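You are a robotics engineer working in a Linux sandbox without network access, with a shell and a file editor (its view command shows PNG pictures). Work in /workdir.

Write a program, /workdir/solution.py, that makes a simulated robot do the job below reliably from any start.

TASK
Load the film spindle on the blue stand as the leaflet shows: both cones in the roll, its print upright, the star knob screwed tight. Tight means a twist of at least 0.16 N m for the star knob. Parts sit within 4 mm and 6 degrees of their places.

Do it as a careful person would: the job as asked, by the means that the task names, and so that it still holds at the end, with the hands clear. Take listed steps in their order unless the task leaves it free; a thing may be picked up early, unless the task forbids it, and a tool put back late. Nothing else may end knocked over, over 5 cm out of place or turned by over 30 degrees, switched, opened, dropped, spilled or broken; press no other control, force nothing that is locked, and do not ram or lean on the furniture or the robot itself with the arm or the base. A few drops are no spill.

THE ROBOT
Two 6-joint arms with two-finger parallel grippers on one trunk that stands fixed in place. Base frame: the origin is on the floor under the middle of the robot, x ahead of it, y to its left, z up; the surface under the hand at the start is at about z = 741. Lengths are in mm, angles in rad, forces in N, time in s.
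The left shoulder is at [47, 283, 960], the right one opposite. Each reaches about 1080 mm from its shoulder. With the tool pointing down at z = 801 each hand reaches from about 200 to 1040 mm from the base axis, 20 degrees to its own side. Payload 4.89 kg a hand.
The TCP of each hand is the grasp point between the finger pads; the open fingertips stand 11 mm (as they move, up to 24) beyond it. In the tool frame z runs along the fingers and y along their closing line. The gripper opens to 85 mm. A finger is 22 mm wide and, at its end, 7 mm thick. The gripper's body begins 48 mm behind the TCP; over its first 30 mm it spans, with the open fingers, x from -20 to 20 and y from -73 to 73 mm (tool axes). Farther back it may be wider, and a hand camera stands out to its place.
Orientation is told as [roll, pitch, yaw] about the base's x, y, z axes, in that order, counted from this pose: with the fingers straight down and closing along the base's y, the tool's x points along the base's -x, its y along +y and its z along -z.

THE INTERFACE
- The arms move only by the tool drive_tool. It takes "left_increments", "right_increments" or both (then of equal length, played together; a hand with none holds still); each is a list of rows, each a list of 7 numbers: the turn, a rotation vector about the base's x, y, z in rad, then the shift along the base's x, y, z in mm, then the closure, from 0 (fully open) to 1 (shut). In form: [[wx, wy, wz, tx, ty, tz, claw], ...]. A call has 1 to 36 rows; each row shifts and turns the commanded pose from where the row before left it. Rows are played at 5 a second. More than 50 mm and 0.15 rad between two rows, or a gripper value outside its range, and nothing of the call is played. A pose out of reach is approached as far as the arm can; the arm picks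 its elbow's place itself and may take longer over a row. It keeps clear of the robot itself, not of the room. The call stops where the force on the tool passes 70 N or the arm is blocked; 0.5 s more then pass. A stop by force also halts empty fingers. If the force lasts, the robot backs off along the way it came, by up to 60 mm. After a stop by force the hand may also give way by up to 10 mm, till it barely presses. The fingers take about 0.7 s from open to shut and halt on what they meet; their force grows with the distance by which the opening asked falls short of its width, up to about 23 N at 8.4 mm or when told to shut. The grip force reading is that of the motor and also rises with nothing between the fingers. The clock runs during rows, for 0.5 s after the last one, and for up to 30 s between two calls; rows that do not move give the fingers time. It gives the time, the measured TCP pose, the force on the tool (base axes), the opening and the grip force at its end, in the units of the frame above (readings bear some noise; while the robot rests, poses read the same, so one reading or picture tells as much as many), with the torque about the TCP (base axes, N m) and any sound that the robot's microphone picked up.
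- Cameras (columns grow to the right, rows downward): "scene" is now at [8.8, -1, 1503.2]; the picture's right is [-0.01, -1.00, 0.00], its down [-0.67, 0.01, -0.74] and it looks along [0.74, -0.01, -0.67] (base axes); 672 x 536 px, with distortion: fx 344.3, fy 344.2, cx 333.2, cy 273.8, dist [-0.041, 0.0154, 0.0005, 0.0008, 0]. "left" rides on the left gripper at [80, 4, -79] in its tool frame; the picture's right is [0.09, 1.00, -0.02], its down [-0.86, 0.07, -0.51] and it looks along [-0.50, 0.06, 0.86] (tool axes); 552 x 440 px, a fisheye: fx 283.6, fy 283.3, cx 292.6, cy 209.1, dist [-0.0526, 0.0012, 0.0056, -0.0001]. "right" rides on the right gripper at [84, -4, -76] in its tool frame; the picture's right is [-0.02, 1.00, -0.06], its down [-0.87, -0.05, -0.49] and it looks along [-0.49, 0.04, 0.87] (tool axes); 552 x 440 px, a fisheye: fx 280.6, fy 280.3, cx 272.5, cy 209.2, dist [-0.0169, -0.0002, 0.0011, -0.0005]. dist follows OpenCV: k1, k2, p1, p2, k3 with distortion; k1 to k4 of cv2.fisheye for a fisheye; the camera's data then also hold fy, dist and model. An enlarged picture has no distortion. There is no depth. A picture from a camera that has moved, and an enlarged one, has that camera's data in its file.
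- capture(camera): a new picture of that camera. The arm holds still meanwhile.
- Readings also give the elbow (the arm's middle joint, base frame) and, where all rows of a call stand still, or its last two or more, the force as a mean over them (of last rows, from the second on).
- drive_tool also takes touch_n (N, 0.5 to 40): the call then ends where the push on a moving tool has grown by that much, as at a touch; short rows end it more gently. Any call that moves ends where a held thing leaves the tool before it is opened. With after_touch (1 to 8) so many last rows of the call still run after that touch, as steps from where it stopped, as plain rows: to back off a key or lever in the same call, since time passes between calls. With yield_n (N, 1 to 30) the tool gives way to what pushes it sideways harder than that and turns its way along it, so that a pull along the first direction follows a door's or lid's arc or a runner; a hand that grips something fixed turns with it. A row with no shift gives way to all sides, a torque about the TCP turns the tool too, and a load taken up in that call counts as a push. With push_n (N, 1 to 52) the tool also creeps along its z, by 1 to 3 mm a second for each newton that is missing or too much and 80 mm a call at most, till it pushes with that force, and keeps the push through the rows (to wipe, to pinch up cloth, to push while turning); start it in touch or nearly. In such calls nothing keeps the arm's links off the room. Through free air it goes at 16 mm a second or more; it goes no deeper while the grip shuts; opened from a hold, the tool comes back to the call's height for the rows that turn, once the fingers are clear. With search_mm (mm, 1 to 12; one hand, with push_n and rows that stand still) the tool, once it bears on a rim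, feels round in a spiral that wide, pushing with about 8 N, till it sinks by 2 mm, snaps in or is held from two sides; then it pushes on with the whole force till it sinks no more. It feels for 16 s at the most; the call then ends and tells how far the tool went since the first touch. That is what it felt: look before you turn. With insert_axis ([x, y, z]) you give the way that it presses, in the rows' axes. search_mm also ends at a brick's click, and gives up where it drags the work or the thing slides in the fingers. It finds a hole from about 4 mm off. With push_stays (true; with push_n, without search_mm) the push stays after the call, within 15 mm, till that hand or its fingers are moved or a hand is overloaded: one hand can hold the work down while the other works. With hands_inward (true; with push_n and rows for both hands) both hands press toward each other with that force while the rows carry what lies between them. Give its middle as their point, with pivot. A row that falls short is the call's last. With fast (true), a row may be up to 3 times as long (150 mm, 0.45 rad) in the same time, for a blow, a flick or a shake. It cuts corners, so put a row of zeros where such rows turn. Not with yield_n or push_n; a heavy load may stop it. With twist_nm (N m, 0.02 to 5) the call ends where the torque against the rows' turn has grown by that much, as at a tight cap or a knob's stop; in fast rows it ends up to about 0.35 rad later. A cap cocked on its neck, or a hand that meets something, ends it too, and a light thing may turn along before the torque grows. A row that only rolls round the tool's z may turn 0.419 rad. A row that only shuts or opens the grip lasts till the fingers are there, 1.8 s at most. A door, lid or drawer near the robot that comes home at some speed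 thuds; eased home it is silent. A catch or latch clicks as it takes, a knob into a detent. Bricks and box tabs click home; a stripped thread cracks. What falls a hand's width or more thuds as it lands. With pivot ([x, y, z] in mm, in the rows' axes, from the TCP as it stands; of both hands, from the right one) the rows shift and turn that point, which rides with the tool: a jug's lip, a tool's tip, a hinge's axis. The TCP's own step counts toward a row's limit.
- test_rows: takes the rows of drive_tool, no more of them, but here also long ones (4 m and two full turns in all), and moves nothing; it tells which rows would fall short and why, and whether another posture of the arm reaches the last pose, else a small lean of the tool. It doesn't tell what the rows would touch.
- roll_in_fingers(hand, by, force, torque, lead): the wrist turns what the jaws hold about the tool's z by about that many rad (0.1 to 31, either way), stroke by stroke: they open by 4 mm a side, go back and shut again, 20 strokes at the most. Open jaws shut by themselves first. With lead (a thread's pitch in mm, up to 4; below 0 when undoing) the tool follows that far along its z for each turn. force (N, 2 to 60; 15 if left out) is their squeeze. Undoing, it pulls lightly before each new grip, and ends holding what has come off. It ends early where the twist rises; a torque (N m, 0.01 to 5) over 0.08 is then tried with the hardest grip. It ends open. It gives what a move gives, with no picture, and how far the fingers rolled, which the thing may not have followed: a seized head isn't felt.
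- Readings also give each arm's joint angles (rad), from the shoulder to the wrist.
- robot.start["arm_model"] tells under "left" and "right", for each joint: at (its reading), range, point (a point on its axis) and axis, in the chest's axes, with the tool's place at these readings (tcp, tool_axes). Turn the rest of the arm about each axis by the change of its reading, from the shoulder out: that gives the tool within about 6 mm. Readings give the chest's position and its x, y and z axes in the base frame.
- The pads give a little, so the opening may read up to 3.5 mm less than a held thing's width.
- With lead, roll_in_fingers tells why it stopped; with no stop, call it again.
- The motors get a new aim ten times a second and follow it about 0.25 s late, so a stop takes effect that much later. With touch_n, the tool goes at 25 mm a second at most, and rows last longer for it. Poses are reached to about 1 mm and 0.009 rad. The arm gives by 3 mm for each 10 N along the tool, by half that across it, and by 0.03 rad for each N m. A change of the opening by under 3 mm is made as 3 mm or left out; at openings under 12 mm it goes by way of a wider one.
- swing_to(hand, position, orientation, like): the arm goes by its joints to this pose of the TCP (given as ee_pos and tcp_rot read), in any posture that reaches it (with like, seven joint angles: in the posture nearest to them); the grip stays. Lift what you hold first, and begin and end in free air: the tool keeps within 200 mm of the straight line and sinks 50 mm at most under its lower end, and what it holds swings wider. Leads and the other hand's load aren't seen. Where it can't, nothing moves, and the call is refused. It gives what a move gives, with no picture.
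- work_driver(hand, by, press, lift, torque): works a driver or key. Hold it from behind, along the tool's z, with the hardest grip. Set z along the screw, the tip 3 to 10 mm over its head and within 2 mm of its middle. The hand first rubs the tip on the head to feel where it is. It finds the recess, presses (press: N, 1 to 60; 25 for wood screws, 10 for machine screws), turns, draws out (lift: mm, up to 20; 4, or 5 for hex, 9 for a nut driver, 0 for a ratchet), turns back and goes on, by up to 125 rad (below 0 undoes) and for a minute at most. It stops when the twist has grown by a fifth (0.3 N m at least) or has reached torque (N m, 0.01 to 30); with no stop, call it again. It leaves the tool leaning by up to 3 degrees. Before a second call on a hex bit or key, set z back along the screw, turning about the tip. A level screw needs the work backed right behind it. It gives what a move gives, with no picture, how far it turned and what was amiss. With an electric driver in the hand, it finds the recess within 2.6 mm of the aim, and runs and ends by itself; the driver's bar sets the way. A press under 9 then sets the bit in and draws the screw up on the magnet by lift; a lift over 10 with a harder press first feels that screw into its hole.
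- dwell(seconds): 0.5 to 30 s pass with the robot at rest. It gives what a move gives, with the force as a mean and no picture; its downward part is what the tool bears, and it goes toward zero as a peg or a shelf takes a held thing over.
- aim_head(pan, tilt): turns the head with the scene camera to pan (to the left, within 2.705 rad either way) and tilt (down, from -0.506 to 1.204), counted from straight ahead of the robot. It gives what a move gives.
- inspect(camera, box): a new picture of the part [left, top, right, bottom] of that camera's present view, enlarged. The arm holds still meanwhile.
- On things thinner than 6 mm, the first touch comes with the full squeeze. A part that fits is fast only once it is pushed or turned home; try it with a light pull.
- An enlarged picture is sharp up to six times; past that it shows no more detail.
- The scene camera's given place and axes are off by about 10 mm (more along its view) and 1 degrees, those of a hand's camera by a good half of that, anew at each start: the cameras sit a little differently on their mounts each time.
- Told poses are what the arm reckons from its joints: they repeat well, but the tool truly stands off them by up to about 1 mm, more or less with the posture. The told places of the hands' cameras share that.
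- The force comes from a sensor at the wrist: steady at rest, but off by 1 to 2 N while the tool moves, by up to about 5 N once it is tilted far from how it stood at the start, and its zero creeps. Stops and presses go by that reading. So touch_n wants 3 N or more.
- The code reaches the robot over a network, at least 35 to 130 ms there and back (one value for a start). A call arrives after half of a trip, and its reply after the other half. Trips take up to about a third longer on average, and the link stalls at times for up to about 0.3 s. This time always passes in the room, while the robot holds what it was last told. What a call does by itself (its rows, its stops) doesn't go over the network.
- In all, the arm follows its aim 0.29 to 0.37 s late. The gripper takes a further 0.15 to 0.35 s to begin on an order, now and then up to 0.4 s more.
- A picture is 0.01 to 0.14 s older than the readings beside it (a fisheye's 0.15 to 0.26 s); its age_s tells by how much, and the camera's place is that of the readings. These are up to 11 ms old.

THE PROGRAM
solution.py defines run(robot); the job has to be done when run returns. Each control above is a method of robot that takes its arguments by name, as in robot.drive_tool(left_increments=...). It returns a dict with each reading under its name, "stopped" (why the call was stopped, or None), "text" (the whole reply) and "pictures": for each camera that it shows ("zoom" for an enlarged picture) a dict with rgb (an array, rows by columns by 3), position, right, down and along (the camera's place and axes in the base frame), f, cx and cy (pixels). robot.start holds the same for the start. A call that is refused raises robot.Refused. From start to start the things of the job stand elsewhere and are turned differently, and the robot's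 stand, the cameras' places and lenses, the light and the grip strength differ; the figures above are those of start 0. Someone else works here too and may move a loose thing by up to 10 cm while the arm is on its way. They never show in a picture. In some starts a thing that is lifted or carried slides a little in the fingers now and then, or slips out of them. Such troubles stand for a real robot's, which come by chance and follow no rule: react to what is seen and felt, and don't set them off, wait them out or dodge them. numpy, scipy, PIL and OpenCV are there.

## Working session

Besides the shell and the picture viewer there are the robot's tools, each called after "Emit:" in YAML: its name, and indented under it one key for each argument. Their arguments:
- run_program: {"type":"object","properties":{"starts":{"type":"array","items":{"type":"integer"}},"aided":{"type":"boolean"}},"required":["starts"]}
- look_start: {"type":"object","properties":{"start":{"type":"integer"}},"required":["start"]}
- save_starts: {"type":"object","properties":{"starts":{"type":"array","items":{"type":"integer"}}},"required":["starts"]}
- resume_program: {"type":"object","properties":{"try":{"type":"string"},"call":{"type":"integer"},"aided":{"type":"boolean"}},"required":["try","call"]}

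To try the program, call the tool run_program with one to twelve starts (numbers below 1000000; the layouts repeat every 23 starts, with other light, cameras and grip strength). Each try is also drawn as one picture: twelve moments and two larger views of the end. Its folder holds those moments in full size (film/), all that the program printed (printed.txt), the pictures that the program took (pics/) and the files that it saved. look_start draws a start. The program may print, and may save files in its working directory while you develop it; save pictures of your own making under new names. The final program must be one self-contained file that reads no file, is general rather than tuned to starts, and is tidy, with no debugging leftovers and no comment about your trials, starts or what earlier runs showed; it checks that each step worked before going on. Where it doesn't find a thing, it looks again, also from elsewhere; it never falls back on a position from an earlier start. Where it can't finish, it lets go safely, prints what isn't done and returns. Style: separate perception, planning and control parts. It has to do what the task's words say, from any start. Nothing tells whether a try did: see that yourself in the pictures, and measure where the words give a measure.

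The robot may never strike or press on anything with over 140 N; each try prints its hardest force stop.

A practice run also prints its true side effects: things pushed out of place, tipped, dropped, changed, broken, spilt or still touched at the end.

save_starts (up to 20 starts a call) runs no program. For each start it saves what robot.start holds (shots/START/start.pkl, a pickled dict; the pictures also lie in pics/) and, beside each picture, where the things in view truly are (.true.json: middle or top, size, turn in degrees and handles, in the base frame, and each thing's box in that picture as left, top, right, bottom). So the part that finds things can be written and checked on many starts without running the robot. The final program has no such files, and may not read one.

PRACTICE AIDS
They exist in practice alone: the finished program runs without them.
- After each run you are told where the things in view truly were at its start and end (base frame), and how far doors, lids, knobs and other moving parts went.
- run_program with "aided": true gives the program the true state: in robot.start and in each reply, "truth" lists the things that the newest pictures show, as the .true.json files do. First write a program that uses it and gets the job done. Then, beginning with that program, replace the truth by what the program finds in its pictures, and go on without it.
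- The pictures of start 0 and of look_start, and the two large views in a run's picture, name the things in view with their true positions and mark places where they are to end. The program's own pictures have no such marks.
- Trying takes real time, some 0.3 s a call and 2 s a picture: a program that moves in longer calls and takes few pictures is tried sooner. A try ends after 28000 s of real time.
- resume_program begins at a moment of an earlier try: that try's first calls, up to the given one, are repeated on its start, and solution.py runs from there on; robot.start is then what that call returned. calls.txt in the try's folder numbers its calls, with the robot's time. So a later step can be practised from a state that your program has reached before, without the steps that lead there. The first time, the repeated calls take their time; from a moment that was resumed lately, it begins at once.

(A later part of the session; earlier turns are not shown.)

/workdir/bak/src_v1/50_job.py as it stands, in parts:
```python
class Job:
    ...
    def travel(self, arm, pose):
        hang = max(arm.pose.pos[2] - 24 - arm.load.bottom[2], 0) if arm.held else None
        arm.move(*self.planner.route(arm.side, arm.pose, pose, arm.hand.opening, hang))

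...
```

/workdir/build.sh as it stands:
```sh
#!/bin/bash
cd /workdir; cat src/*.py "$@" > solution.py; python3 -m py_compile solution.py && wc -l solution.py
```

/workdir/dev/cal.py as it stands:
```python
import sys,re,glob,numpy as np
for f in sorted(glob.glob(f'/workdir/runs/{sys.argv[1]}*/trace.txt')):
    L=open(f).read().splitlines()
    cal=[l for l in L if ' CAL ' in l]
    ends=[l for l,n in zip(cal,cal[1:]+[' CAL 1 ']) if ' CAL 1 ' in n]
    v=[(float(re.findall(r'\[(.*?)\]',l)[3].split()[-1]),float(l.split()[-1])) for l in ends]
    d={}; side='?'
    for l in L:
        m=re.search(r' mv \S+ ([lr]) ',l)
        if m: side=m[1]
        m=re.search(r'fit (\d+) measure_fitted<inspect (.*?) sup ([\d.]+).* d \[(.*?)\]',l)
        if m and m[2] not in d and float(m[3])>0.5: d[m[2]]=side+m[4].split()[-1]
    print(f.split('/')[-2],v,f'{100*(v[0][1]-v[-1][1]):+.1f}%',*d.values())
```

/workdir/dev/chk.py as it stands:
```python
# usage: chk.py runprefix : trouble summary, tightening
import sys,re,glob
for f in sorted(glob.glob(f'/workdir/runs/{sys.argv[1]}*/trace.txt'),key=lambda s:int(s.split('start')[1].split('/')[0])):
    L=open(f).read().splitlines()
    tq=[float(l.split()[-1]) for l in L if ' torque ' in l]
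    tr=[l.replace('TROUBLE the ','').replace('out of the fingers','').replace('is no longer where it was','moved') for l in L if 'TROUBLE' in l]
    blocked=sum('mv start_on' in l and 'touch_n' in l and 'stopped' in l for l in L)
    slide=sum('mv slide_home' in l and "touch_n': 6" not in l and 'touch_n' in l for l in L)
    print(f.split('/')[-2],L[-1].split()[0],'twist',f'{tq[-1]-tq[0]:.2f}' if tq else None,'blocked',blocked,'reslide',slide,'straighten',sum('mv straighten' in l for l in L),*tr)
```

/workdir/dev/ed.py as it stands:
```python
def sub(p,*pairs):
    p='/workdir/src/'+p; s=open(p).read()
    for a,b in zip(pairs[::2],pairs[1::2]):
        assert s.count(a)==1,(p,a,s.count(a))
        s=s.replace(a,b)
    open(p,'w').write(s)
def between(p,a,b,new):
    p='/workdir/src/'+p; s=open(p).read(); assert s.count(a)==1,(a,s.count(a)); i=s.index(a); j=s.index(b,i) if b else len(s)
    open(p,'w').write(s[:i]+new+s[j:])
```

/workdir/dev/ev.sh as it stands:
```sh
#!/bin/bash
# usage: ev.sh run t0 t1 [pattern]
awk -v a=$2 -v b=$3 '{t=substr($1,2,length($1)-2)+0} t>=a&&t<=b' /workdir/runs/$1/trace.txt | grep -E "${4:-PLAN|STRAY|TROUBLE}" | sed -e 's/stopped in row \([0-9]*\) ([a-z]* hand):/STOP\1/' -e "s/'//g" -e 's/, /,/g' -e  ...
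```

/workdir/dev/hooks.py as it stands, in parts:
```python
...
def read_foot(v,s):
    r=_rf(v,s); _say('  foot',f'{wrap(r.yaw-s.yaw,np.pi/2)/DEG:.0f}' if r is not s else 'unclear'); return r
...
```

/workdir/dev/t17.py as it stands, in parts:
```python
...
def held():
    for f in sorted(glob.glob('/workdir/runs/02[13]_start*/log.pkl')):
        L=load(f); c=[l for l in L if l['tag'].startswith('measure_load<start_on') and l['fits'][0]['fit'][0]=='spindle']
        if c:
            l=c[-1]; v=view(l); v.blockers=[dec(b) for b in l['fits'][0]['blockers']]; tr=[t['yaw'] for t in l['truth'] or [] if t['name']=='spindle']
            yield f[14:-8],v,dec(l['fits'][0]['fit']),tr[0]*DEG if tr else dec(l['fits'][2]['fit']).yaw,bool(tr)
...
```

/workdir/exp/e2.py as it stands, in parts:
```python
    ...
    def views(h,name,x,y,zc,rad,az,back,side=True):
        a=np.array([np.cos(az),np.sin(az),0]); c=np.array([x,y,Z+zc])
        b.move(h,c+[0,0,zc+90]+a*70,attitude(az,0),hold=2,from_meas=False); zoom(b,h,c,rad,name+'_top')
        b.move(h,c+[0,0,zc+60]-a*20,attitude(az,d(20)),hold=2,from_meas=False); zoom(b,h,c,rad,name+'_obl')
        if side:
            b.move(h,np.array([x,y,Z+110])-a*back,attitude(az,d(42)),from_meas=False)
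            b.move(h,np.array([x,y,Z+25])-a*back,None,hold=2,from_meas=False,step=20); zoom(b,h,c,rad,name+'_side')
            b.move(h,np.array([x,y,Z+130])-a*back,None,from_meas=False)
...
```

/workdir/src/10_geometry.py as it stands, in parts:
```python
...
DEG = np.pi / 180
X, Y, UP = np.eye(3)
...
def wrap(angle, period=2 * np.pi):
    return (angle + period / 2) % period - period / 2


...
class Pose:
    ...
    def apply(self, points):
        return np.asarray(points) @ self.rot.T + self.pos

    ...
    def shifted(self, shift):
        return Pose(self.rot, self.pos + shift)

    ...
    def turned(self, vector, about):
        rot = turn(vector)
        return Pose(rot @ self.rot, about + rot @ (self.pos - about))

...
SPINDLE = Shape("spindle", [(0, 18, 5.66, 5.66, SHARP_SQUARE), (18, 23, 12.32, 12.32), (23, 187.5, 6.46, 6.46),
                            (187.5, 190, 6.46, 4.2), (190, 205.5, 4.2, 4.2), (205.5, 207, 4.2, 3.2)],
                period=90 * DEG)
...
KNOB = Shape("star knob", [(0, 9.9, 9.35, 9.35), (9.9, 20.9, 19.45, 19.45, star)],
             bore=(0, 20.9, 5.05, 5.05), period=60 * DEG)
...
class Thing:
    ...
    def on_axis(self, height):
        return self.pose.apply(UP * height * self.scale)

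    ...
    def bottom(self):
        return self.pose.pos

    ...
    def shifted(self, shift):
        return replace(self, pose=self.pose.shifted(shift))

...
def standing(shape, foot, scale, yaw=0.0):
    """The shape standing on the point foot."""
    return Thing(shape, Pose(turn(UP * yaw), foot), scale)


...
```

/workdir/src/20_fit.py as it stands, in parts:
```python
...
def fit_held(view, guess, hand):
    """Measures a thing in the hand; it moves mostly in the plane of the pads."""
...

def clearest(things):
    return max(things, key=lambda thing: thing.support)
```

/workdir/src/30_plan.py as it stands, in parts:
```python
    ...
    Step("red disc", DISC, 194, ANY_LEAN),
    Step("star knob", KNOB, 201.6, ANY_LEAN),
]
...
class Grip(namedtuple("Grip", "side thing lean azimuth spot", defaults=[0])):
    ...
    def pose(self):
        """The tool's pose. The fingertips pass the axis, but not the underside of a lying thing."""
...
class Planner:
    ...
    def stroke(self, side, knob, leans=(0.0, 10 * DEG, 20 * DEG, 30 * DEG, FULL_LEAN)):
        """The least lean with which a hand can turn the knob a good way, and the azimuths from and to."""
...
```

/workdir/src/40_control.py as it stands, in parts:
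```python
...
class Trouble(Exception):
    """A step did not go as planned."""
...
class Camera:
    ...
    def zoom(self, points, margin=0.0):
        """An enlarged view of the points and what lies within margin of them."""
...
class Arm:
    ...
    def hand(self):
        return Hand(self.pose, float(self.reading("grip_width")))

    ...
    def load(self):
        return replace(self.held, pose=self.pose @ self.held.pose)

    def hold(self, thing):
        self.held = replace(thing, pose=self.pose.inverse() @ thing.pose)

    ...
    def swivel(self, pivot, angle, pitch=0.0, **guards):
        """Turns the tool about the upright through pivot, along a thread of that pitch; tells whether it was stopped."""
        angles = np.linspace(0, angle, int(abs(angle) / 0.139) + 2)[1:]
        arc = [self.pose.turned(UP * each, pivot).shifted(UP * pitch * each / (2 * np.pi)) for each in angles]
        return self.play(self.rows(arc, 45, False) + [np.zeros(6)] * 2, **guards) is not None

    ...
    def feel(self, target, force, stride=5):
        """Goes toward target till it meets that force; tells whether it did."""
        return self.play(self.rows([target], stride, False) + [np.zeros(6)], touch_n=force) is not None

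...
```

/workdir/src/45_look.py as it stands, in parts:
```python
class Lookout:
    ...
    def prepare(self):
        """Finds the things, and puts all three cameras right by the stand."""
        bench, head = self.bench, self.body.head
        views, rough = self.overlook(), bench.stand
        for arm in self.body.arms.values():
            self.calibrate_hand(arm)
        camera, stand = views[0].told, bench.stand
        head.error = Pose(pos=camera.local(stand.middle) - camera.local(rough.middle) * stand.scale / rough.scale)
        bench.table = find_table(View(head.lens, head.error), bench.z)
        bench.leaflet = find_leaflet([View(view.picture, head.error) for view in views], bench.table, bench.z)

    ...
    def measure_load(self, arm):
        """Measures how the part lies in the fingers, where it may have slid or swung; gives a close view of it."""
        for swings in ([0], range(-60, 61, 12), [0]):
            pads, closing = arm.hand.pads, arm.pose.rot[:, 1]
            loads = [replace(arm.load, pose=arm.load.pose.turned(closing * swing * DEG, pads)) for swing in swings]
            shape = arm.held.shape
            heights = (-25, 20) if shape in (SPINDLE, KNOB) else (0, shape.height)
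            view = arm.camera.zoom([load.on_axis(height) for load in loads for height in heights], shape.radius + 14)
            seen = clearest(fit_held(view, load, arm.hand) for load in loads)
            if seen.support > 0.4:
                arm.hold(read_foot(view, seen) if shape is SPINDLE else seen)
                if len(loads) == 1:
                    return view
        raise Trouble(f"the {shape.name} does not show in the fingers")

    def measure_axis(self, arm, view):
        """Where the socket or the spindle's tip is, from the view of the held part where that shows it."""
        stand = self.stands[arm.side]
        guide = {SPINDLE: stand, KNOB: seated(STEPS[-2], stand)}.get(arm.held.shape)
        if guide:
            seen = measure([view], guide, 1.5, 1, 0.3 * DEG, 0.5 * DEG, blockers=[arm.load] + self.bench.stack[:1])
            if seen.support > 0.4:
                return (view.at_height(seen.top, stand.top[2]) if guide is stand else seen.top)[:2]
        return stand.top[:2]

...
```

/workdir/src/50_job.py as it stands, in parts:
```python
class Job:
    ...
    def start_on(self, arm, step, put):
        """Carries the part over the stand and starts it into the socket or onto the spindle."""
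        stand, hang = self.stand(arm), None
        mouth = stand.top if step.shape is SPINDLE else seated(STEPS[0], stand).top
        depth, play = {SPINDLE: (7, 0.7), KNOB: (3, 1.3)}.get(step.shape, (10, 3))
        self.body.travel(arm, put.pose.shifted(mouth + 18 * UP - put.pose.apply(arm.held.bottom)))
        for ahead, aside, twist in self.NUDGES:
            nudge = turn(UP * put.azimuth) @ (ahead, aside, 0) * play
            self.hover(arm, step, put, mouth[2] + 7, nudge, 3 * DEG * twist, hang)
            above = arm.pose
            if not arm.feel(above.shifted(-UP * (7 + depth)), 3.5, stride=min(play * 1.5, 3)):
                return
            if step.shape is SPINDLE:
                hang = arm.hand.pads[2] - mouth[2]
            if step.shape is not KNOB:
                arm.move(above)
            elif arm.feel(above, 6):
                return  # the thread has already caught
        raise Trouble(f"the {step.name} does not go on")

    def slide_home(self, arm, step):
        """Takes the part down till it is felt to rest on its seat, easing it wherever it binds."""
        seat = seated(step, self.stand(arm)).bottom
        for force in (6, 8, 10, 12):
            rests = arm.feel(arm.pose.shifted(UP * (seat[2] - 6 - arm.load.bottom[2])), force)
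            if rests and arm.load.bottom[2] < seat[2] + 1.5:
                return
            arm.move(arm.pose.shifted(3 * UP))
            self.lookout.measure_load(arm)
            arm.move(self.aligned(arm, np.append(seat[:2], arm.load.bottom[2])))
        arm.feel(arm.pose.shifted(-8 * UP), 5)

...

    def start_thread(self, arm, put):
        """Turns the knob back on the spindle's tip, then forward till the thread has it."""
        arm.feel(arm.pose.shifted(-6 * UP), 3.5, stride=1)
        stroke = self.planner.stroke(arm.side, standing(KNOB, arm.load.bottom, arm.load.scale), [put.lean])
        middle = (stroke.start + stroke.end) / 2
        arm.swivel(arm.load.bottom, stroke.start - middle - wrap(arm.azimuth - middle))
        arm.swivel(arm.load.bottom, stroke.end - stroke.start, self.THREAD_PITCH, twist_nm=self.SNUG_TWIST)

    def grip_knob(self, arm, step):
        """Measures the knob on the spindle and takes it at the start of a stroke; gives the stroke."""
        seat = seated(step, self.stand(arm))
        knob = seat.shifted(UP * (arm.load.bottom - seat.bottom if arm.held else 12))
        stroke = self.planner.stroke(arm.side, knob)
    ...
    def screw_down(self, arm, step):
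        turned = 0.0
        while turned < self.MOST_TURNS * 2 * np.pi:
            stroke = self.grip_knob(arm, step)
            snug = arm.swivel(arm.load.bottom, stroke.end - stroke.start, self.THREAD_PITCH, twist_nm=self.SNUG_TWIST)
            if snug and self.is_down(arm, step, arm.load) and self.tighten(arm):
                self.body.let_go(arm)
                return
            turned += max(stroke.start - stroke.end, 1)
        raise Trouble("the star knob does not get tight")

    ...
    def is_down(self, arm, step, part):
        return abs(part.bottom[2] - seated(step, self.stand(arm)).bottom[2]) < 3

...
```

View /workdir/my/m1.png

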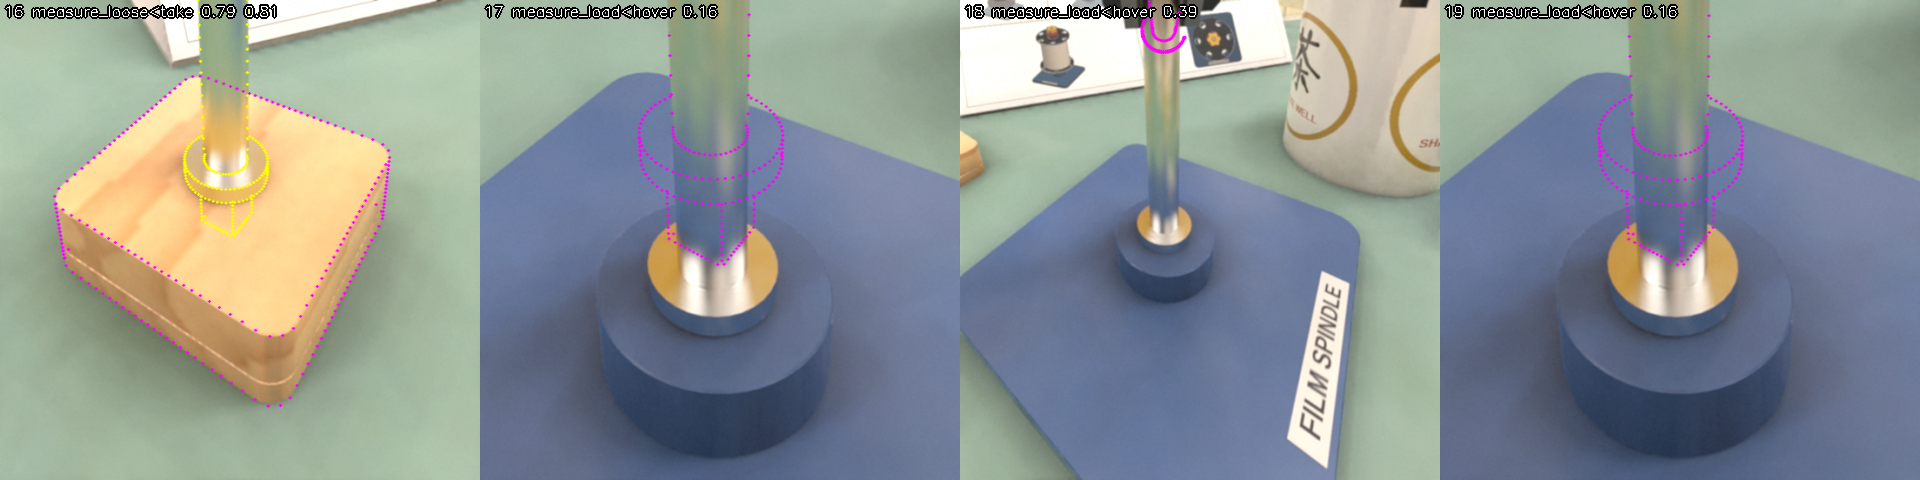

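```bash
cd /workdir && dev/ev.sh 028_start57 108 160 . | grep -v "sup 0.[012]" | head -30; echo; dev/ev.sh 028_start61 115 126 . | grep -v "sup 0.[012]"; dev/ev.sh 028_start61 126 170; echo; for s in 54 56 61; do dev/ev.sh 028_start$s 0 900 "start_on<put_on . [0-9]+ \{|start_thread" | grep -A3 STOP| head -5; done; dev/ev.sh 028_start58 90 130 "straighten|inspect spindle|slide_home"
```

```text
[109] mv park<table_views l 21 p [469.2,500.1,1094.1] r [0.002,0.002,-0.002] F [1.3,-0.2,0.1] Tz 0.01 w 85.2 
[109] PLAN fitting 21 pulley sup 0.73 at [649.3 299.6 744.3] slope 0.0>-129 -> 0.8 left pulley lean 42 az 0 spot 0 to pulley at [806.6 113.1 777.2] slope 0.0>0 az 0
[115] mv travel<face l 10 p [554.4,296.9,1039.6] r [0.0,-0.262,0.028] F [0.6,0.0,0.4] Tz -0.01 w 85.2 
[115] fit 22 take_in<confirm pulley sup 0.85 at [652.9 301.4 744.3] slope 0.0>151 d [-2.4 -0.2 0. ]
[117] mv take<fetch l 2 p [554.4,297.0,1039.6] r [-0.002,-0.262,0.028] F [0.7,0.0,0.6] Tz -0.02 w 73.2 
[121] mv travel<take l 15 p [617.8,301.7,813.6] r [0.004,-0.736,0.0] F [1.9,0.1,0.5] Tz -0.04 w 73.2 
[121] fit 23 measure_loose<take pulley sup 0.86 at [651.5 302. 745.7] slope 0.1>119 d [-1.4 0.6 -0.2]
[123] mv take<fetch l 3 p [645.9,301.6,799.3] r [0.002,-0.736,0.0] F [1.0,0.8,0.6] Tz -0.11 w 73.2 
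[125] mv take<fetch l 7 {touch_n: 4} p [645.7,302.5,769.9] r [-0.009,-0.73,0.0] F [1.1,-0.1,0.9] Tz -0.01 w 73.2 
[127] mv take<fetch l 3 p [645.6,302.5,770.3] r [-0.009,-0.73,0.0] F [0.6,-0.2,1.8] Tz -0.02 w 0.0 
[127] TROUBLE the fingers did not get the pulley
[129] mv let_go<free_hands l 2 p [645.3,302.5,770.7] r [-0.009,-0.73,0.0] F [0.4,-0.5,1.4] Tz -0.02 w 16.0 
[132] mv let_go<free_hands l 11 p [645.8,302.6,1011.9] r [-0.009,-0.73,0.0] F [0.4,0.1,0.3] Tz -0.06 w 16.0 
[134] mv let_go<free_hands l 2 p [645.8,302.6,1011.9] r [-0.009,-0.73,0.0] F [0.3,0.1,0.1] Tz -0.06 w 85.2 
[138] mv travel<face l 16 p [777.1,119.4,891.6] r [0.005,-0.611,-0.218] F [1.2,-0.6,1.1] Tz 0.01 w 85.2 
[142] mv travel<face l 18 p [778.4,104.9,891.1] r [-0.005,-0.605,0.301] F [2.2,0.0,0.0] Tz 0.03 w 85.2 
[147] mv park<table_views l 21 p [470.1,499.1,1093.7] r [0.002,-0.003,-0.007] F [0.9,-0.3,0.8] Tz 0.0 w 85.2 
[153] mv travel<face l 13 p [580.2,292.2,940.0] r [-0.007,-0.525,1.036] F [2.3,1.4,-0.4] Tz 0.08 w 85.2 
[160] mv travel<face l 28 p [557.1,440.6,939.3] r [0.007,-0.522,-0.714] F [0.2,-0.2,1.3] Tz -0.03 w 85.2 
[160] STRAY [28,29] [631.2 376.8 750.3] pulley sup 0.93 at [635. 378.5 745.7] slope 0.8>-175 
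[160] PLAN fitting 29 pulley sup 0.93 at [635. 378.5 745.7] slope 0.8>-175 -> 0.9 left pulley lean 42 az 30 spot 0 to pulley at [806.6 113.1 777.2] slope 0.0>0 az 0

[116] mv take<fetch l 2 p [892.4,36.8,1028.9] r [0.002,-0.257,-0.286] F [-0.6,0.1,0.8] Tz 0.02 w 73.1 
[118] mv travel<take l 10 p [954.3,29.0,802.9] r [0.002,-0.737,-0.522] F [-0.2,0.2,0.6] Tz 0.01 w 73.1 
[118] fit 23 measure_loose<take pulley sup 0.85 at [985.3 11.8 732.7] slope 0.1>-2 d [-0.2 0.5 0.7]
[120] mv take<fetch l 3 p [980.8,14.3,787.2] r [-0.003,-0.728,-0.517] F [-0.3,0.3,0.3] Tz 0.0 w 73.1 
[122] mv take<fetch l 8 {touch_n: 4} p [979.8,14.4,757.4] r [0.002,-0.737,-0.53] F [0.1,0.3,0.9] Tz -0.01 w 73.1 
[124] mv take<fetch l 3 p [979.8,14.3,757.5] r [0.002,-0.737,-0.53] F [0.1,0.4,0.7] Tz -0.01 w 0.0 
[124] TROUBLE the fingers did not get the pulley
[126] mv let_go<free_hands l 2 p [979.8,14.3,757.5] r [0.002,-0.737,-0.53] F [0.1,0.4,0.7] Tz -0.02 w 16.1 
[159] STRAY [28,29] [908.4 25.7 738.5] pulley sup 0.78 at [912.7 26.7 730.9] slope 1.5>85 
[159] PLAN fitting 29 pulley sup 0.78 at [912.7 26.7 730.9] slope 1.5>85 -> 0.9 left pulley lean 42 az -45 spot 0 to pulley at [738.8 -10. 764. ] slope 0.0>0 az -30

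[356] mv start_on<put_on l 7 {touch_n: 3.5} p [756.3,123.7,973.0] r [0.004,-0.007,-0.267] F [-0.1,0.3,0.0] Tz 0.01 w 40.5 STOP7 the 
[357] mv start_on<put_on l 3 {touch_n: 6} p [756.3,123.7,973.4] r [0.004,-0.009,-0.267] F [-0.1,-0.4,0.0] Tz 0.02 w 40.5 STOP3 the 
[358] mv start_thread<put_on l 7 {touch_n: 3.5} p [756.2,123.7,973.0] r [0.004,-0.007,-0.267] F [0.0,-0.1,0.6] Tz 0.01 w 40.5 STOP4 the 
[363] mv start_thread<put_on l 19 p [757.3,122.9,973.1] r [0.007,-0.011,2.039] F [0.1,-0.2,0.3] Tz 0.02 w 40.5 
[371] mv start_thread<put_on l 35 {twist_nm: 0.11} p [757.1,124.6,971.9] r [0.0,-0.005,-2.494] F [-0.4,0.0,-2.8] Tz 0.04 w 40.5 
[341] mv start_on<put_on l 7 {touch_n: 3.5} p [808.4,126.1,965.9] r [0.002,0.005,-0.26] F [0.6,0.5,-0.5] Tz 0.02 w 39.6 STOP7 the 
[342] mv start_on<put_on l 3 {touch_n: 6} p [808.5,126.1,965.9] r [0.002,0.005,-0.26] F [0.9,0.9,-2.0] Tz 0.03 w 39.6 STOP3 the 
[343] mv start_thread<put_on l 7 {touch_n: 3.5} p [808.5,126.0,965.9] r [0.004,0.004,-0.26] F [0.9,1.2,-0.3] Tz 0.02 w 39.6 STOP4 the 
[348] mv start_thread<put_on l 19 p [809.9,125.7,965.3] r [0.002,0.007,2.054] F [-1.0,0.8,-0.9] Tz -0.59 w 40.0 
[361] mv start_thread<put_on l 35 {twist_nm: 0.11} p [810.0,127.4,964.5] r [0.004,0.005,-2.475] F [0.2,-0.1,-3.2] Tz 0.02 w 40.0 
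[483] mv start_on<put_on r 7 {touch_n: 3.5} p [738.6,-10.9,966.9] r [-0.001,-0.031,0.267] F [-0.4,0.1,0.4] Tz 0.03 w 39.2 STOP7 the 
[484] mv start_on<put_on r 3 {touch_n: 6} p [738.4,-10.8,967.4] r [0.002,-0.033,0.267] F [-0.7,0.4,-1.0] Tz 0.02 w 39.2 STOP3 the 
[485] mv start_thread<put_on r 7 {touch_n: 3.5} p [738.4,-10.9,966.9] r [0.0,-0.031,0.269] F [-0.6,0.1,-0.4] Tz 0.03 w 39.2 STOP4 the 
[490] mv start_thread<put_on r 20 p [738.6,-9.5,966.9] r [0.0,-0.029,2.643] F [0.2,-0.1,-0.6] Tz 0.0 w 38.8 
[503] mv start_thread<put_on r 35 {twist_nm: 0.11} p [738.3,-9.3,965.7] r [-0.002,-0.031,-1.892] F [0.1,0.5,-4.0] Tz 0.04 w 38.8 
[93] mv slide_home<put_on l 5 {touch_n: 6} p [830.0,36.8,862.9] r [-0.005,-0.712,-0.004] F [0.5,-0.1,2.3] Tz 0.03 w 13.2 STOP5 the 
[101] fit 19 measure_fitted<inspect spindle sup 0.82 at [834.6 36.5 757.5] slope 1.3>161 yaw 41.4 d [0.2 -0.2 0.5]
[101] fit 19 measure_fitted<inspect spindle sup 0.57 at [834.2 36.7 762.8] slope 1.1>161 yaw 41.4 d [-0.3 -0. -1.2]
[104] mv travel<straighten l 9 p [830.7,37.8,1004.4] r [0.0,-0.002,-0.304] F [-0.4,0.4,-0.1] Tz 0.01 w 85.2 
[106] mv straighten<inspect l 7 {touch_n: 4} p [830.6,38.0,979.2] r [0.0,-0.002,-0.304] F [0.1,0.5,0.6] Tz 0.02 w 85.2 
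[109] mv straighten<inspect l 3 p [830.6,38.0,979.2] r [0.0,-0.002,-0.304] F [-0.4,0.2,0.4] Tz 0.01 w 9.2 
[110] mv straighten<inspect l 6 p [834.3,36.8,979.2] r [0.0,0.0,-0.304] F [-0.4,0.4,0.1] Tz -0.01 w 9.2 
[112] mv let_go<straighten l 2 p [834.3,36.9,978.2] r [0.004,0.002,-0.304] F [-0.2,0.3,0.0] Tz 0.0 w 25.6 
[114] mv let_go<straighten l 4 p [824.9,39.9,1012.8] r [0.004,0.002,-0.304] F [0.3,0.5,0.1] Tz -0.01 w 25.6 
[116] mv let_go<straighten l 2 p [824.9,39.8,1012.7] r [0.004,0.002,-0.304] F [0.3,0.4,-0.1] Tz -0.01 w 84.8 
[118] fit 20 measure_fitted<inspect spindle sup 0.82 at [834.7 37.2 757.7] slope 1.0>-172 yaw 41.4 d [0.2 0.6 0.8]
[118] fit 20 measure_fitted<inspect spindle sup 0.53 at [834.2 37.2 763. ] slope 0.9>-168 yaw 41.4 d [-0.3 0.5 -1. ]
```

```bash
cd /workdir && grep CAL runs/028_start56/trace.txt | tail -1; for f in runs/02[3478]_*/trace.txt; do echo -n "$(basename $(dirname $f)) "; grep "mv start_thread" $f | grep -v touch_n | sed -e 's/.*\(F \[.*\] Tz [-0-9.]*\) w [0-9.]* \(.\{0,12\}\).*/\1 \2/' | tr '\n' '|'; echo; done | cut -c1-140; dev/ev.sh 028_start56 336 400 . | grep -v "sup 0.[0-6]" | awk '!/fit/ || !s[$3]++' | head -30
```

```text
[57] CAL 5 [-4.9 -7.2  0.7] [-3.5  2.2  5.5] [808.9 125.7 731.1] -38.6 0.9750
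023_start0 
023_start1 
023_start14 
023_start16 
023_start18 
023_start19 
023_start2 
023_start3 
023_start4 
023_start5 
023_start8 
024_start1 F [0.4, 1.0, -0.4] Tz -0.28  |F [0.6, 0.9, -1.9] Tz -0.01  |
024_start5 
027_start46 F [0.6, 0.1, -2.0] Tz -0.12  |F [0.4, -0.7, -2.5] Tz 0.0  |
027_start5 F [0.1, 0.2, -2.9] Tz -0.35  |F [0.9, 0.2, -3.9] Tz 0.0  |
028_start47 F [0.2, 0.8, 0.4] Tz -0.18  |F [0.7, -1.2, -2.4] Tz 0.01  |
028_start48 F [-0.5, 0.3, -0.2] Tz -0.55  |F [-0.2, -0.1, -4.0] Tz 0.01  |
028_start49 F [-1.7, -0.3, 0.2] Tz -0.59  |F [-0.2, -0.2, -3.2] Tz 0.0  |
028_start50 F [0.2, 0.6, -0.5] Tz -0.37  |F [0.8, -0.4, -2.3] Tz 0.02  |
028_start52 F [-1.8, -1.3, 0.1] Tz -0.53  |F [-0.3, -1.1, -2.9] Tz 0.04  |
028_start53 F [1.1, -0.5, 0.2] Tz -0.24  |F [0.3, -0.5, -3.2] Tz 0.01  |
028_start54 F [0.1, -0.2, 0.3] Tz 0.02  |F [-0.4, 0.0, -2.8] Tz 0.04  |
028_start56 F [-1.0, 0.8, -0.9] Tz -0.59  |F [0.2, -0.1, -3.2] Tz 0.02  |
028_start57 F [1.1, 0.7, 0.6] Tz -0.57  |F [0.4, -0.2, -2.1] Tz 0.0  |
028_start58 F [-1.2, 0.5, 0.8] Tz -0.53  |F [0.0, 1.0, -3.0] Tz 0.0  |
028_start60 F [-0.3, 0.7, -0.4] Tz -0.08  |F [0.4, 0.6, -4.0] Tz -0.04  |
028_start61 F [0.2, -0.1, -0.6] Tz 0.0  |F [0.1, 0.5, -4.0] Tz 0.04  |
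[337] mv travel<start_on l 18 p [809.2,126.5,988.0] r [-0.004,0.002,-0.26] F [0.0,0.4,0.2] Tz 0.01 w 39.6 
[337] fit 54 measure_load<hover knob sup 0.78 at [810.3 126.7 961.4] slope 0.2>117 yaw 27.0 d [0.8 0.3 -0.1]
[339] mv hover<start_on l 3 p [808.4,126.5,975.5] r [0.005,0.005,-0.26] F [1.1,0.4,0.1] Tz 0.02 w 39.6 
[341] mv start_on<put_on l 7 {touch_n: 3.5} p [808.4,126.1,965.9] r [0.002,0.005,-0.26] F [0.6,0.5,-0.5] Tz 0.02 w 39.6 STOP7 the 
[342] mv start_on<put_on l 3 {touch_n: 6} p [808.5,126.1,965.9] r [0.002,0.005,-0.26] F [0.9,0.9,-2.0] Tz 0.03 w 39.6 STOP3 the 
[343] mv start_thread<put_on l 7 {touch_n: 3.5} p [808.5,126.0,965.9] r [0.004,0.004,-0.26] F [0.9,1.2,-0.3] Tz 0.02 w 39.6 STOP4 the 
[343] stroke [0. 118.2 -141.8]
[348] mv start_thread<put_on l 19 p [809.9,125.7,965.3] r [0.002,0.007,2.054] F [-1.0,0.8,-0.9] Tz -0.59 w 40.0 
[361] mv start_thread<put_on l 35 {twist_nm: 0.11} p [810.0,127.4,964.5] r [0.004,0.005,-2.475] F [0.2,-0.1,-3.2] Tz 0.02 w 40.0 
[361] stroke [0. 118.2 -141.8]
[363] mv grip_knob<screw_down l 2 p [809.8,127.2,965.6] r [0.004,0.005,-2.475] F [0.0,0.8,-0.8] Tz 0.0 w 62.8 
[368] mv grip_knob<screw_down l 21 p [809.8,127.5,964.0] r [0.0,0.002,-0.204] F [0.1,0.8,0.0] Tz 0.02 w 62.8 
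[368] fit 55 measure_fitted<grip_knob knob sup 0.92 at [810. 126.7 937.7] slope 0.2>27 yaw -43.2 d [0.7 0.2 9. ]
[373] mv grip_knob<screw_down l 21 p [809.8,125.8,964.2] r [0.0,0.002,2.058] F [0.7,0.8,-0.1] Tz 0.01 w 62.8 
[375] mv grip_knob<screw_down l 3 p [809.9,125.8,964.4] r [0.0,0.002,2.058] F [0.4,0.7,0.0] Tz 0.01 w 39.6 
[384] mv screw_down<fit l 35 {twist_nm: 0.11} p [810.0,126.9,963.3] r [0.0,0.0,-2.475] F [-0.1,0.5,-2.9] Tz 0.01 w 39.6 
[384] stroke [0. 118.2 -141.8]
[387] mv grip_knob<screw_down l 2 p [810.0,127.0,964.2] r [0.0,0.0,-2.475] F [0.9,1.3,-0.5] Tz 0.01 w 63.2 
[392] mv grip_knob<screw_down l 21 p [810.0,127.0,962.1] r [0.002,-0.002,-0.208] F [0.7,0.8,-0.4] Tz 0.02 w 63.2 
[392] fit 56 measure_fitted<grip_knob knob sup 0.93 at [809.7 127.1 937.2] slope 0.2>40 yaw -63.0 d [0.5 0.6 1.4]
[397] mv grip_knob<screw_down l 21 p [809.6,127.1,964.2] r [-0.005,0.0,2.062] F [0.2,0.8,-1.0] Tz 0.01 w 63.2 
[399] mv grip_knob<screw_down l 3 p [809.6,127.0,964.3] r [-0.005,0.0,2.062] F [-0.1,0.8,-1.0] Tz 0.02 w 40.3 
```

```bash
cd /workdir/dev && cat > e_.py <<'EOF'
from ed import *
sub('45_look.py','''        camera, stand = views[0].told, bench.stand
''','''        bench.scale = np.mean([stand.scale for stand in self.stands.values()])
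        for side, stand in self.stands.items():
            self.stands[side] = bench.stand = replace(stand, scale=bench.scale)
        camera, stand = views[0].told, bench.stand
''')
between('45_look.py','        for swings in ([0], range(-60, 61, 12), [0]):','    def measure_axis','''        shape = arm.held.shape
        heights = (-25, 20) if shape in (SPINDLE, KNOB) else (0, shape.height)
        for searching in (False, True, False):
            loads = slipped(arm.load, arm.hand) if searching else [arm.load]
            view = arm.camera.zoom([load.on_axis(height) for load in loads for height in heights], shape.radius + 14)
            seen = clearest(fit_held(view, load, arm.hand) for load in loads)
            if seen.support > 0.4:
                arm.hold(read_foot(view, seen) if shape is SPINDLE else seen)
                if not searching:
                    return view
        raise Trouble(f"the {shape.name} does not show in the fingers")

''')
sub('20_fit.py','''def clearest(things):''','''def slipped(load, hand):
    """Guesses at how a thing may have swung between the pads, or slid down through them."""
    closing, spare = hand.pose.rot[:, 1], (load.top - hand.pads) @ load.axis
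    swung = [replace(load, pose=load.pose.turned(closing * angle * DEG, hand.pads)) for angle in range(-60, 61, 12)]
    return swung + [load.shifted(-load.axis * slide) for slide in np.arange(10, spare, 10)]


def clearest(things):''')
sub('30_plan.py','KNOB, 201.6,','KNOB, 202.3,')
sub('50_job.py','''        depth, play = {SPINDLE: (7, 0.7), KNOB: (3, 1.3)}.get(step.shape, (10, 3))
        self.body.travel(arm, put.pose.shifted(mouth + 18 * UP - put.pose.apply(arm.held.bottom)))
''','''        leeway, depth, play = {SPINDLE: (100, 7, 0.7), KNOB: (18, 3, 1.3)}.get(step.shape, (18, 10, 3))
        self.body.travel(arm, put.pose.shifted(mouth + leeway * UP - put.pose.apply(arm.held.bottom)))
''','''arm.load.bottom[2] < seat[2] + 1.5''','''arm.load.bottom[2] < seat[2] + 2''',
'''        arm.swivel(arm.load.bottom, stroke.start - middle - wrap(arm.azimuth - middle))
        arm.swivel(arm.load.bottom, stroke.end - stroke.start, self.THREAD_PITCH, twist_nm=self.SNUG_TWIST)

    def grip_knob''','''        for goal, pitch in ((stroke.start, 0.0), (stroke.end, self.THREAD_PITCH)):
            arm.swivel(arm.load.bottom, goal - middle - wrap(arm.azimuth - middle), pitch, twist_nm=self.SNUG_TWIST)

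    def grip_knob''','''self.stand(arm)).bottom[2]) < 3''','''self.stand(arm)).bottom[2]) < 4''')
EOF
python3 e_.py && cd .. && ./build.sh dev/hooks.py
```

```text
1956 solution.py
```

Emit:
run_program:
  starts: [49,60]

```text
start 49: the program ran to its end; ended at 615 s after 260 calls; force stops 0; side effects: none; picture: runs/029_start49/film.png
truly, at the start (base frame, mm): 
truly, at the end (base frame, mm): spindle middle [766.0, -49.0, 854.0], turned 39.0 degrees; brass pulley middle [765.0, -49.0, 775.0], turned -160.0 degrees; side plate middle [766.0, -49.0, 801.0], turned 133.0 degrees; printed film roll middle [766.0, -49.0, 860.0], turned 162.0 degrees; side plate middle [766.0, -49.0, 919.0], turned -103.0 degrees; red brake disc middle [766.0, -49.0, 943.0], turned 109.0 degrees; star knob middle [766.0, -49.0, 958.0], turned -61.0 degrees
Done: the spindle is loaded and the star knob is tight.

start 60: the program ran to its end; ended at 635 s after 271 calls; force stops 0; side effects: none; picture: runs/029_start60/film.png
truly, at the start (base frame, mm): 
truly, at the end (base frame, mm): spindle middle [771.0, -145.0, 860.0], turned 95.0 degrees; brass pulley middle [770.0, -145.0, 786.0], turned -176.0 degrees; side plate middle [771.0, -145.0, 810.0], turned 46.0 degrees; printed film roll middle [771.0, -145.0, 866.0], turned -179.0 degrees; side plate middle [771.0, -145.0, 922.0], turned -61.0 degrees; red brake disc middle [771.0, -145.0, 944.0], turned 41.0 degrees; star knob middle [771.0, -145.0, 959.0], turned -12.0 degrees
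Done: the spindle is loaded and the star knob is tight.
```

```bash
cd /workdir && python3 dev/chk.py 029; python3 dev/cal.py 029; for s in 49 60; do dev/ev.sh 029_start$s 78 105 . | grep -E "hover|start_on|foot" | awk '!/fit/ || !s[$3 $5]++'; dev/ev.sh 029_start$s 0 900 "start_thread"; done
```

```text
029_start49 [615] twist 0.25 blocked 0 reslide 0 straighten 3
029_start60 [635] twist 0.25 blocked 0 reslide 0 straighten 0
029_start49 [(735.7, 1.0411), (735.7, 1.0402)] +0.1% l0.7 l1. l-0.1 r-0.4 r0.7 l0.3 r0.8
029_start60 [(748.4, 0.9933), (748.7, 0.9744)] +1.9% r0.7 r0.1 l1.8 r-1.5 r-0.3 r-0.5 r0.
[88] mv travel<start_on l 22 p [757.6,-46.2,972.3] r [0.004,-0.726,-0.229] F [1.7,0.5,-0.4] Tz -0.12 w 13.7 
[88] fit 17 measure_load<hover spindle sup 0.82 at [765.5 -47.5 864.4] slope 0.6>-179 yaw 41.9 d [0.8 -0.1 0.7]
[88] foot -3
[88] fit 17 measure_axis<hover stand sup 0.63 at [766.3 -47.7 736.1] slope 0.0>-101 yaw 43.4 d [0.7 0.5 0.3]
[90] mv hover<start_on l 9 p [759.6,-46.8,878.7] r [0.002,-0.721,-0.152] F [1.9,0.4,-0.5] Tz -0.1 w 13.7 
[90] fit 18 measure_load<hover spindle sup 0.81 at [766.9 -47.5 771.1] slope 0.5>172 yaw 135.6 d [-0.1 0.1 0.3]
[90] foot -1
[90] fit 18 measure_axis<hover stand sup 0.66 at [766.6 -48.3 735.6] slope 0.2>-169 yaw 43.4 d [1.1 -0.1 -0.1]
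[92] mv hover<start_on l 3 p [760.4,-47.1,878.5] r [0.0,-0.71,-0.167] F [1.7,0.3,-0.5] Tz -0.08 w 13.7 
[96] mv start_on<put_on l 15 {touch_n: 3.5} p [760.3,-47.6,864.5] r [0.0,-0.71,-0.167] F [2.1,0.4,-0.3] Tz -0.1 w 13.7 
[374] mv start_thread<put_on r 7 {touch_n: 3.5} p [765.4,-49.4,981.0] r [0.001,0.007,0.262] F [-0.5,-0.1,0.1] Tz -0.01 w 41.6 STOP4 the 
[376] mv start_thread<put_on r 19 {twist_nm: 0.11} p [765.4,-49.5,980.9] r [0.0,0.005,0.415] F [-0.1,0.1,0.2] Tz 0.04 w 42.4 STOP3 the 
[380] mv start_thread<put_on r 20 {twist_nm: 0.11} p [766.1,-48.3,980.3] r [0.002,0.007,-1.964] F [-0.3,0.1,-2.7] Tz -0.01 w 42.4 
[83] mv travel<start_on r 25 p [764.1,-147.0,978.0] r [0.005,-0.728,0.215] F [-0.8,0.6,-2.0] Tz -0.09 w 13.2 
[83] fit 17 measure_load<hover spindle sup 0.85 at [770.7 -145.4 875.3] slope 0.3>95 yaw 11.2 d [-0. -0.2 0.3]
[83] foot 2
[83] fit 17 measure_axis<hover stand sup 0.81 at [771.7 -145.2 749.1] slope 0.1>166 yaw 8.9 d [0.7 -0.3 0.4]
[86] mv hover<start_on r 9 p [765.2,-146.5,885.2] r [0.005,-0.731,0.136] F [-0.5,0.6,-1.5] Tz -0.07 w 13.2 
[86] fit 18 measure_load<hover spindle sup 0.86 at [772.8 -145.3 782.4] slope 0.8>167 yaw 7.8 d [0.6 0. -0. ]
[86] foot 1
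[86] fit 18 measure_axis<hover stand sup 0.56 at [772.1 -144.5 748.5] slope 0.1>-158 yaw 9.0 d [1.1 0.4 -0.2]
[88] mv hover<start_on r 3 p [765.7,-145.6,884.8] r [0.019,-0.714,0.125] F [-0.3,0.8,-2.0] Tz -0.09 w 13.2 
[89] mv hover<start_on r 3 p [765.6,-146.6,885.2] r [0.019,-0.714,0.127] F [-0.7,0.7,-2.1] Tz -0.06 w 13.2 
[93] mv start_on<put_on r 15 {touch_n: 3.5} p [765.7,-146.8,871.4] r [0.019,-0.714,0.127] F [-0.9,0.2,-1.8] Tz -0.05 w 13.2 
[350] mv start_thread<put_on r 7 {touch_n: 3.5} p [770.5,-145.6,984.6] r [-0.002,-0.002,0.0] F [-0.3,0.2,-0.8] Tz -0.03 w 39.3 STOP3 the 
[351] mv start_thread<put_on r 20 {twist_nm: 0.11} p [770.7,-145.5,984.5] r [0.0,-0.002,0.164] F [0.0,0.2,-0.3] Tz 0.03 w 40.5 STOP3 the 
[356] mv start_thread<put_on r 19 {twist_nm: 0.11} p [771.6,-143.7,984.1] r [-0.005,-0.002,-2.086] F [-0.5,0.3,-3.3] Tz 0.01 w 40.5 
```

```bash
cd /workdir/dev && cat > e_.py <<'EOF'
from ed import *
between('50_job.py','    def start_thread(self, arm, put):','    def grip_knob','''    def start_thread(self, arm, put):
        """Sets the knob lightly on the spindle's tip and turns it in, so that the thread has it."""
        arm.feel(arm.pose.shifted(-6 * UP), 3.5, stride=1)
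        stroke = self.planner.stroke(arm.side, standing(KNOB, arm.load.bottom, arm.load.scale), [put.lean])
        middle = (stroke.start + stroke.end) / 2
        self.turn_in(arm, stroke.end - middle - wrap(arm.azimuth - middle))

    def turn_in(self, arm, angle):
        """Turns the held knob along its thread; tells whether it became snug."""
        return arm.swivel(arm.load.bottom, angle, self.THREAD_PITCH, twist_nm=self.SNUG_TWIST)

''')
sub('50_job.py','''            snug = arm.swivel(arm.load.bottom, stroke.end - stroke.start, self.THREAD_PITCH, twist_nm=self.SNUG_TWIST)
''','''            snug = self.turn_in(arm, stroke.end - stroke.start)
''')
EOF
python3 e_.py && cd .. && ./build.sh dev/hooks.py
```

```text
1959 solution.py
```

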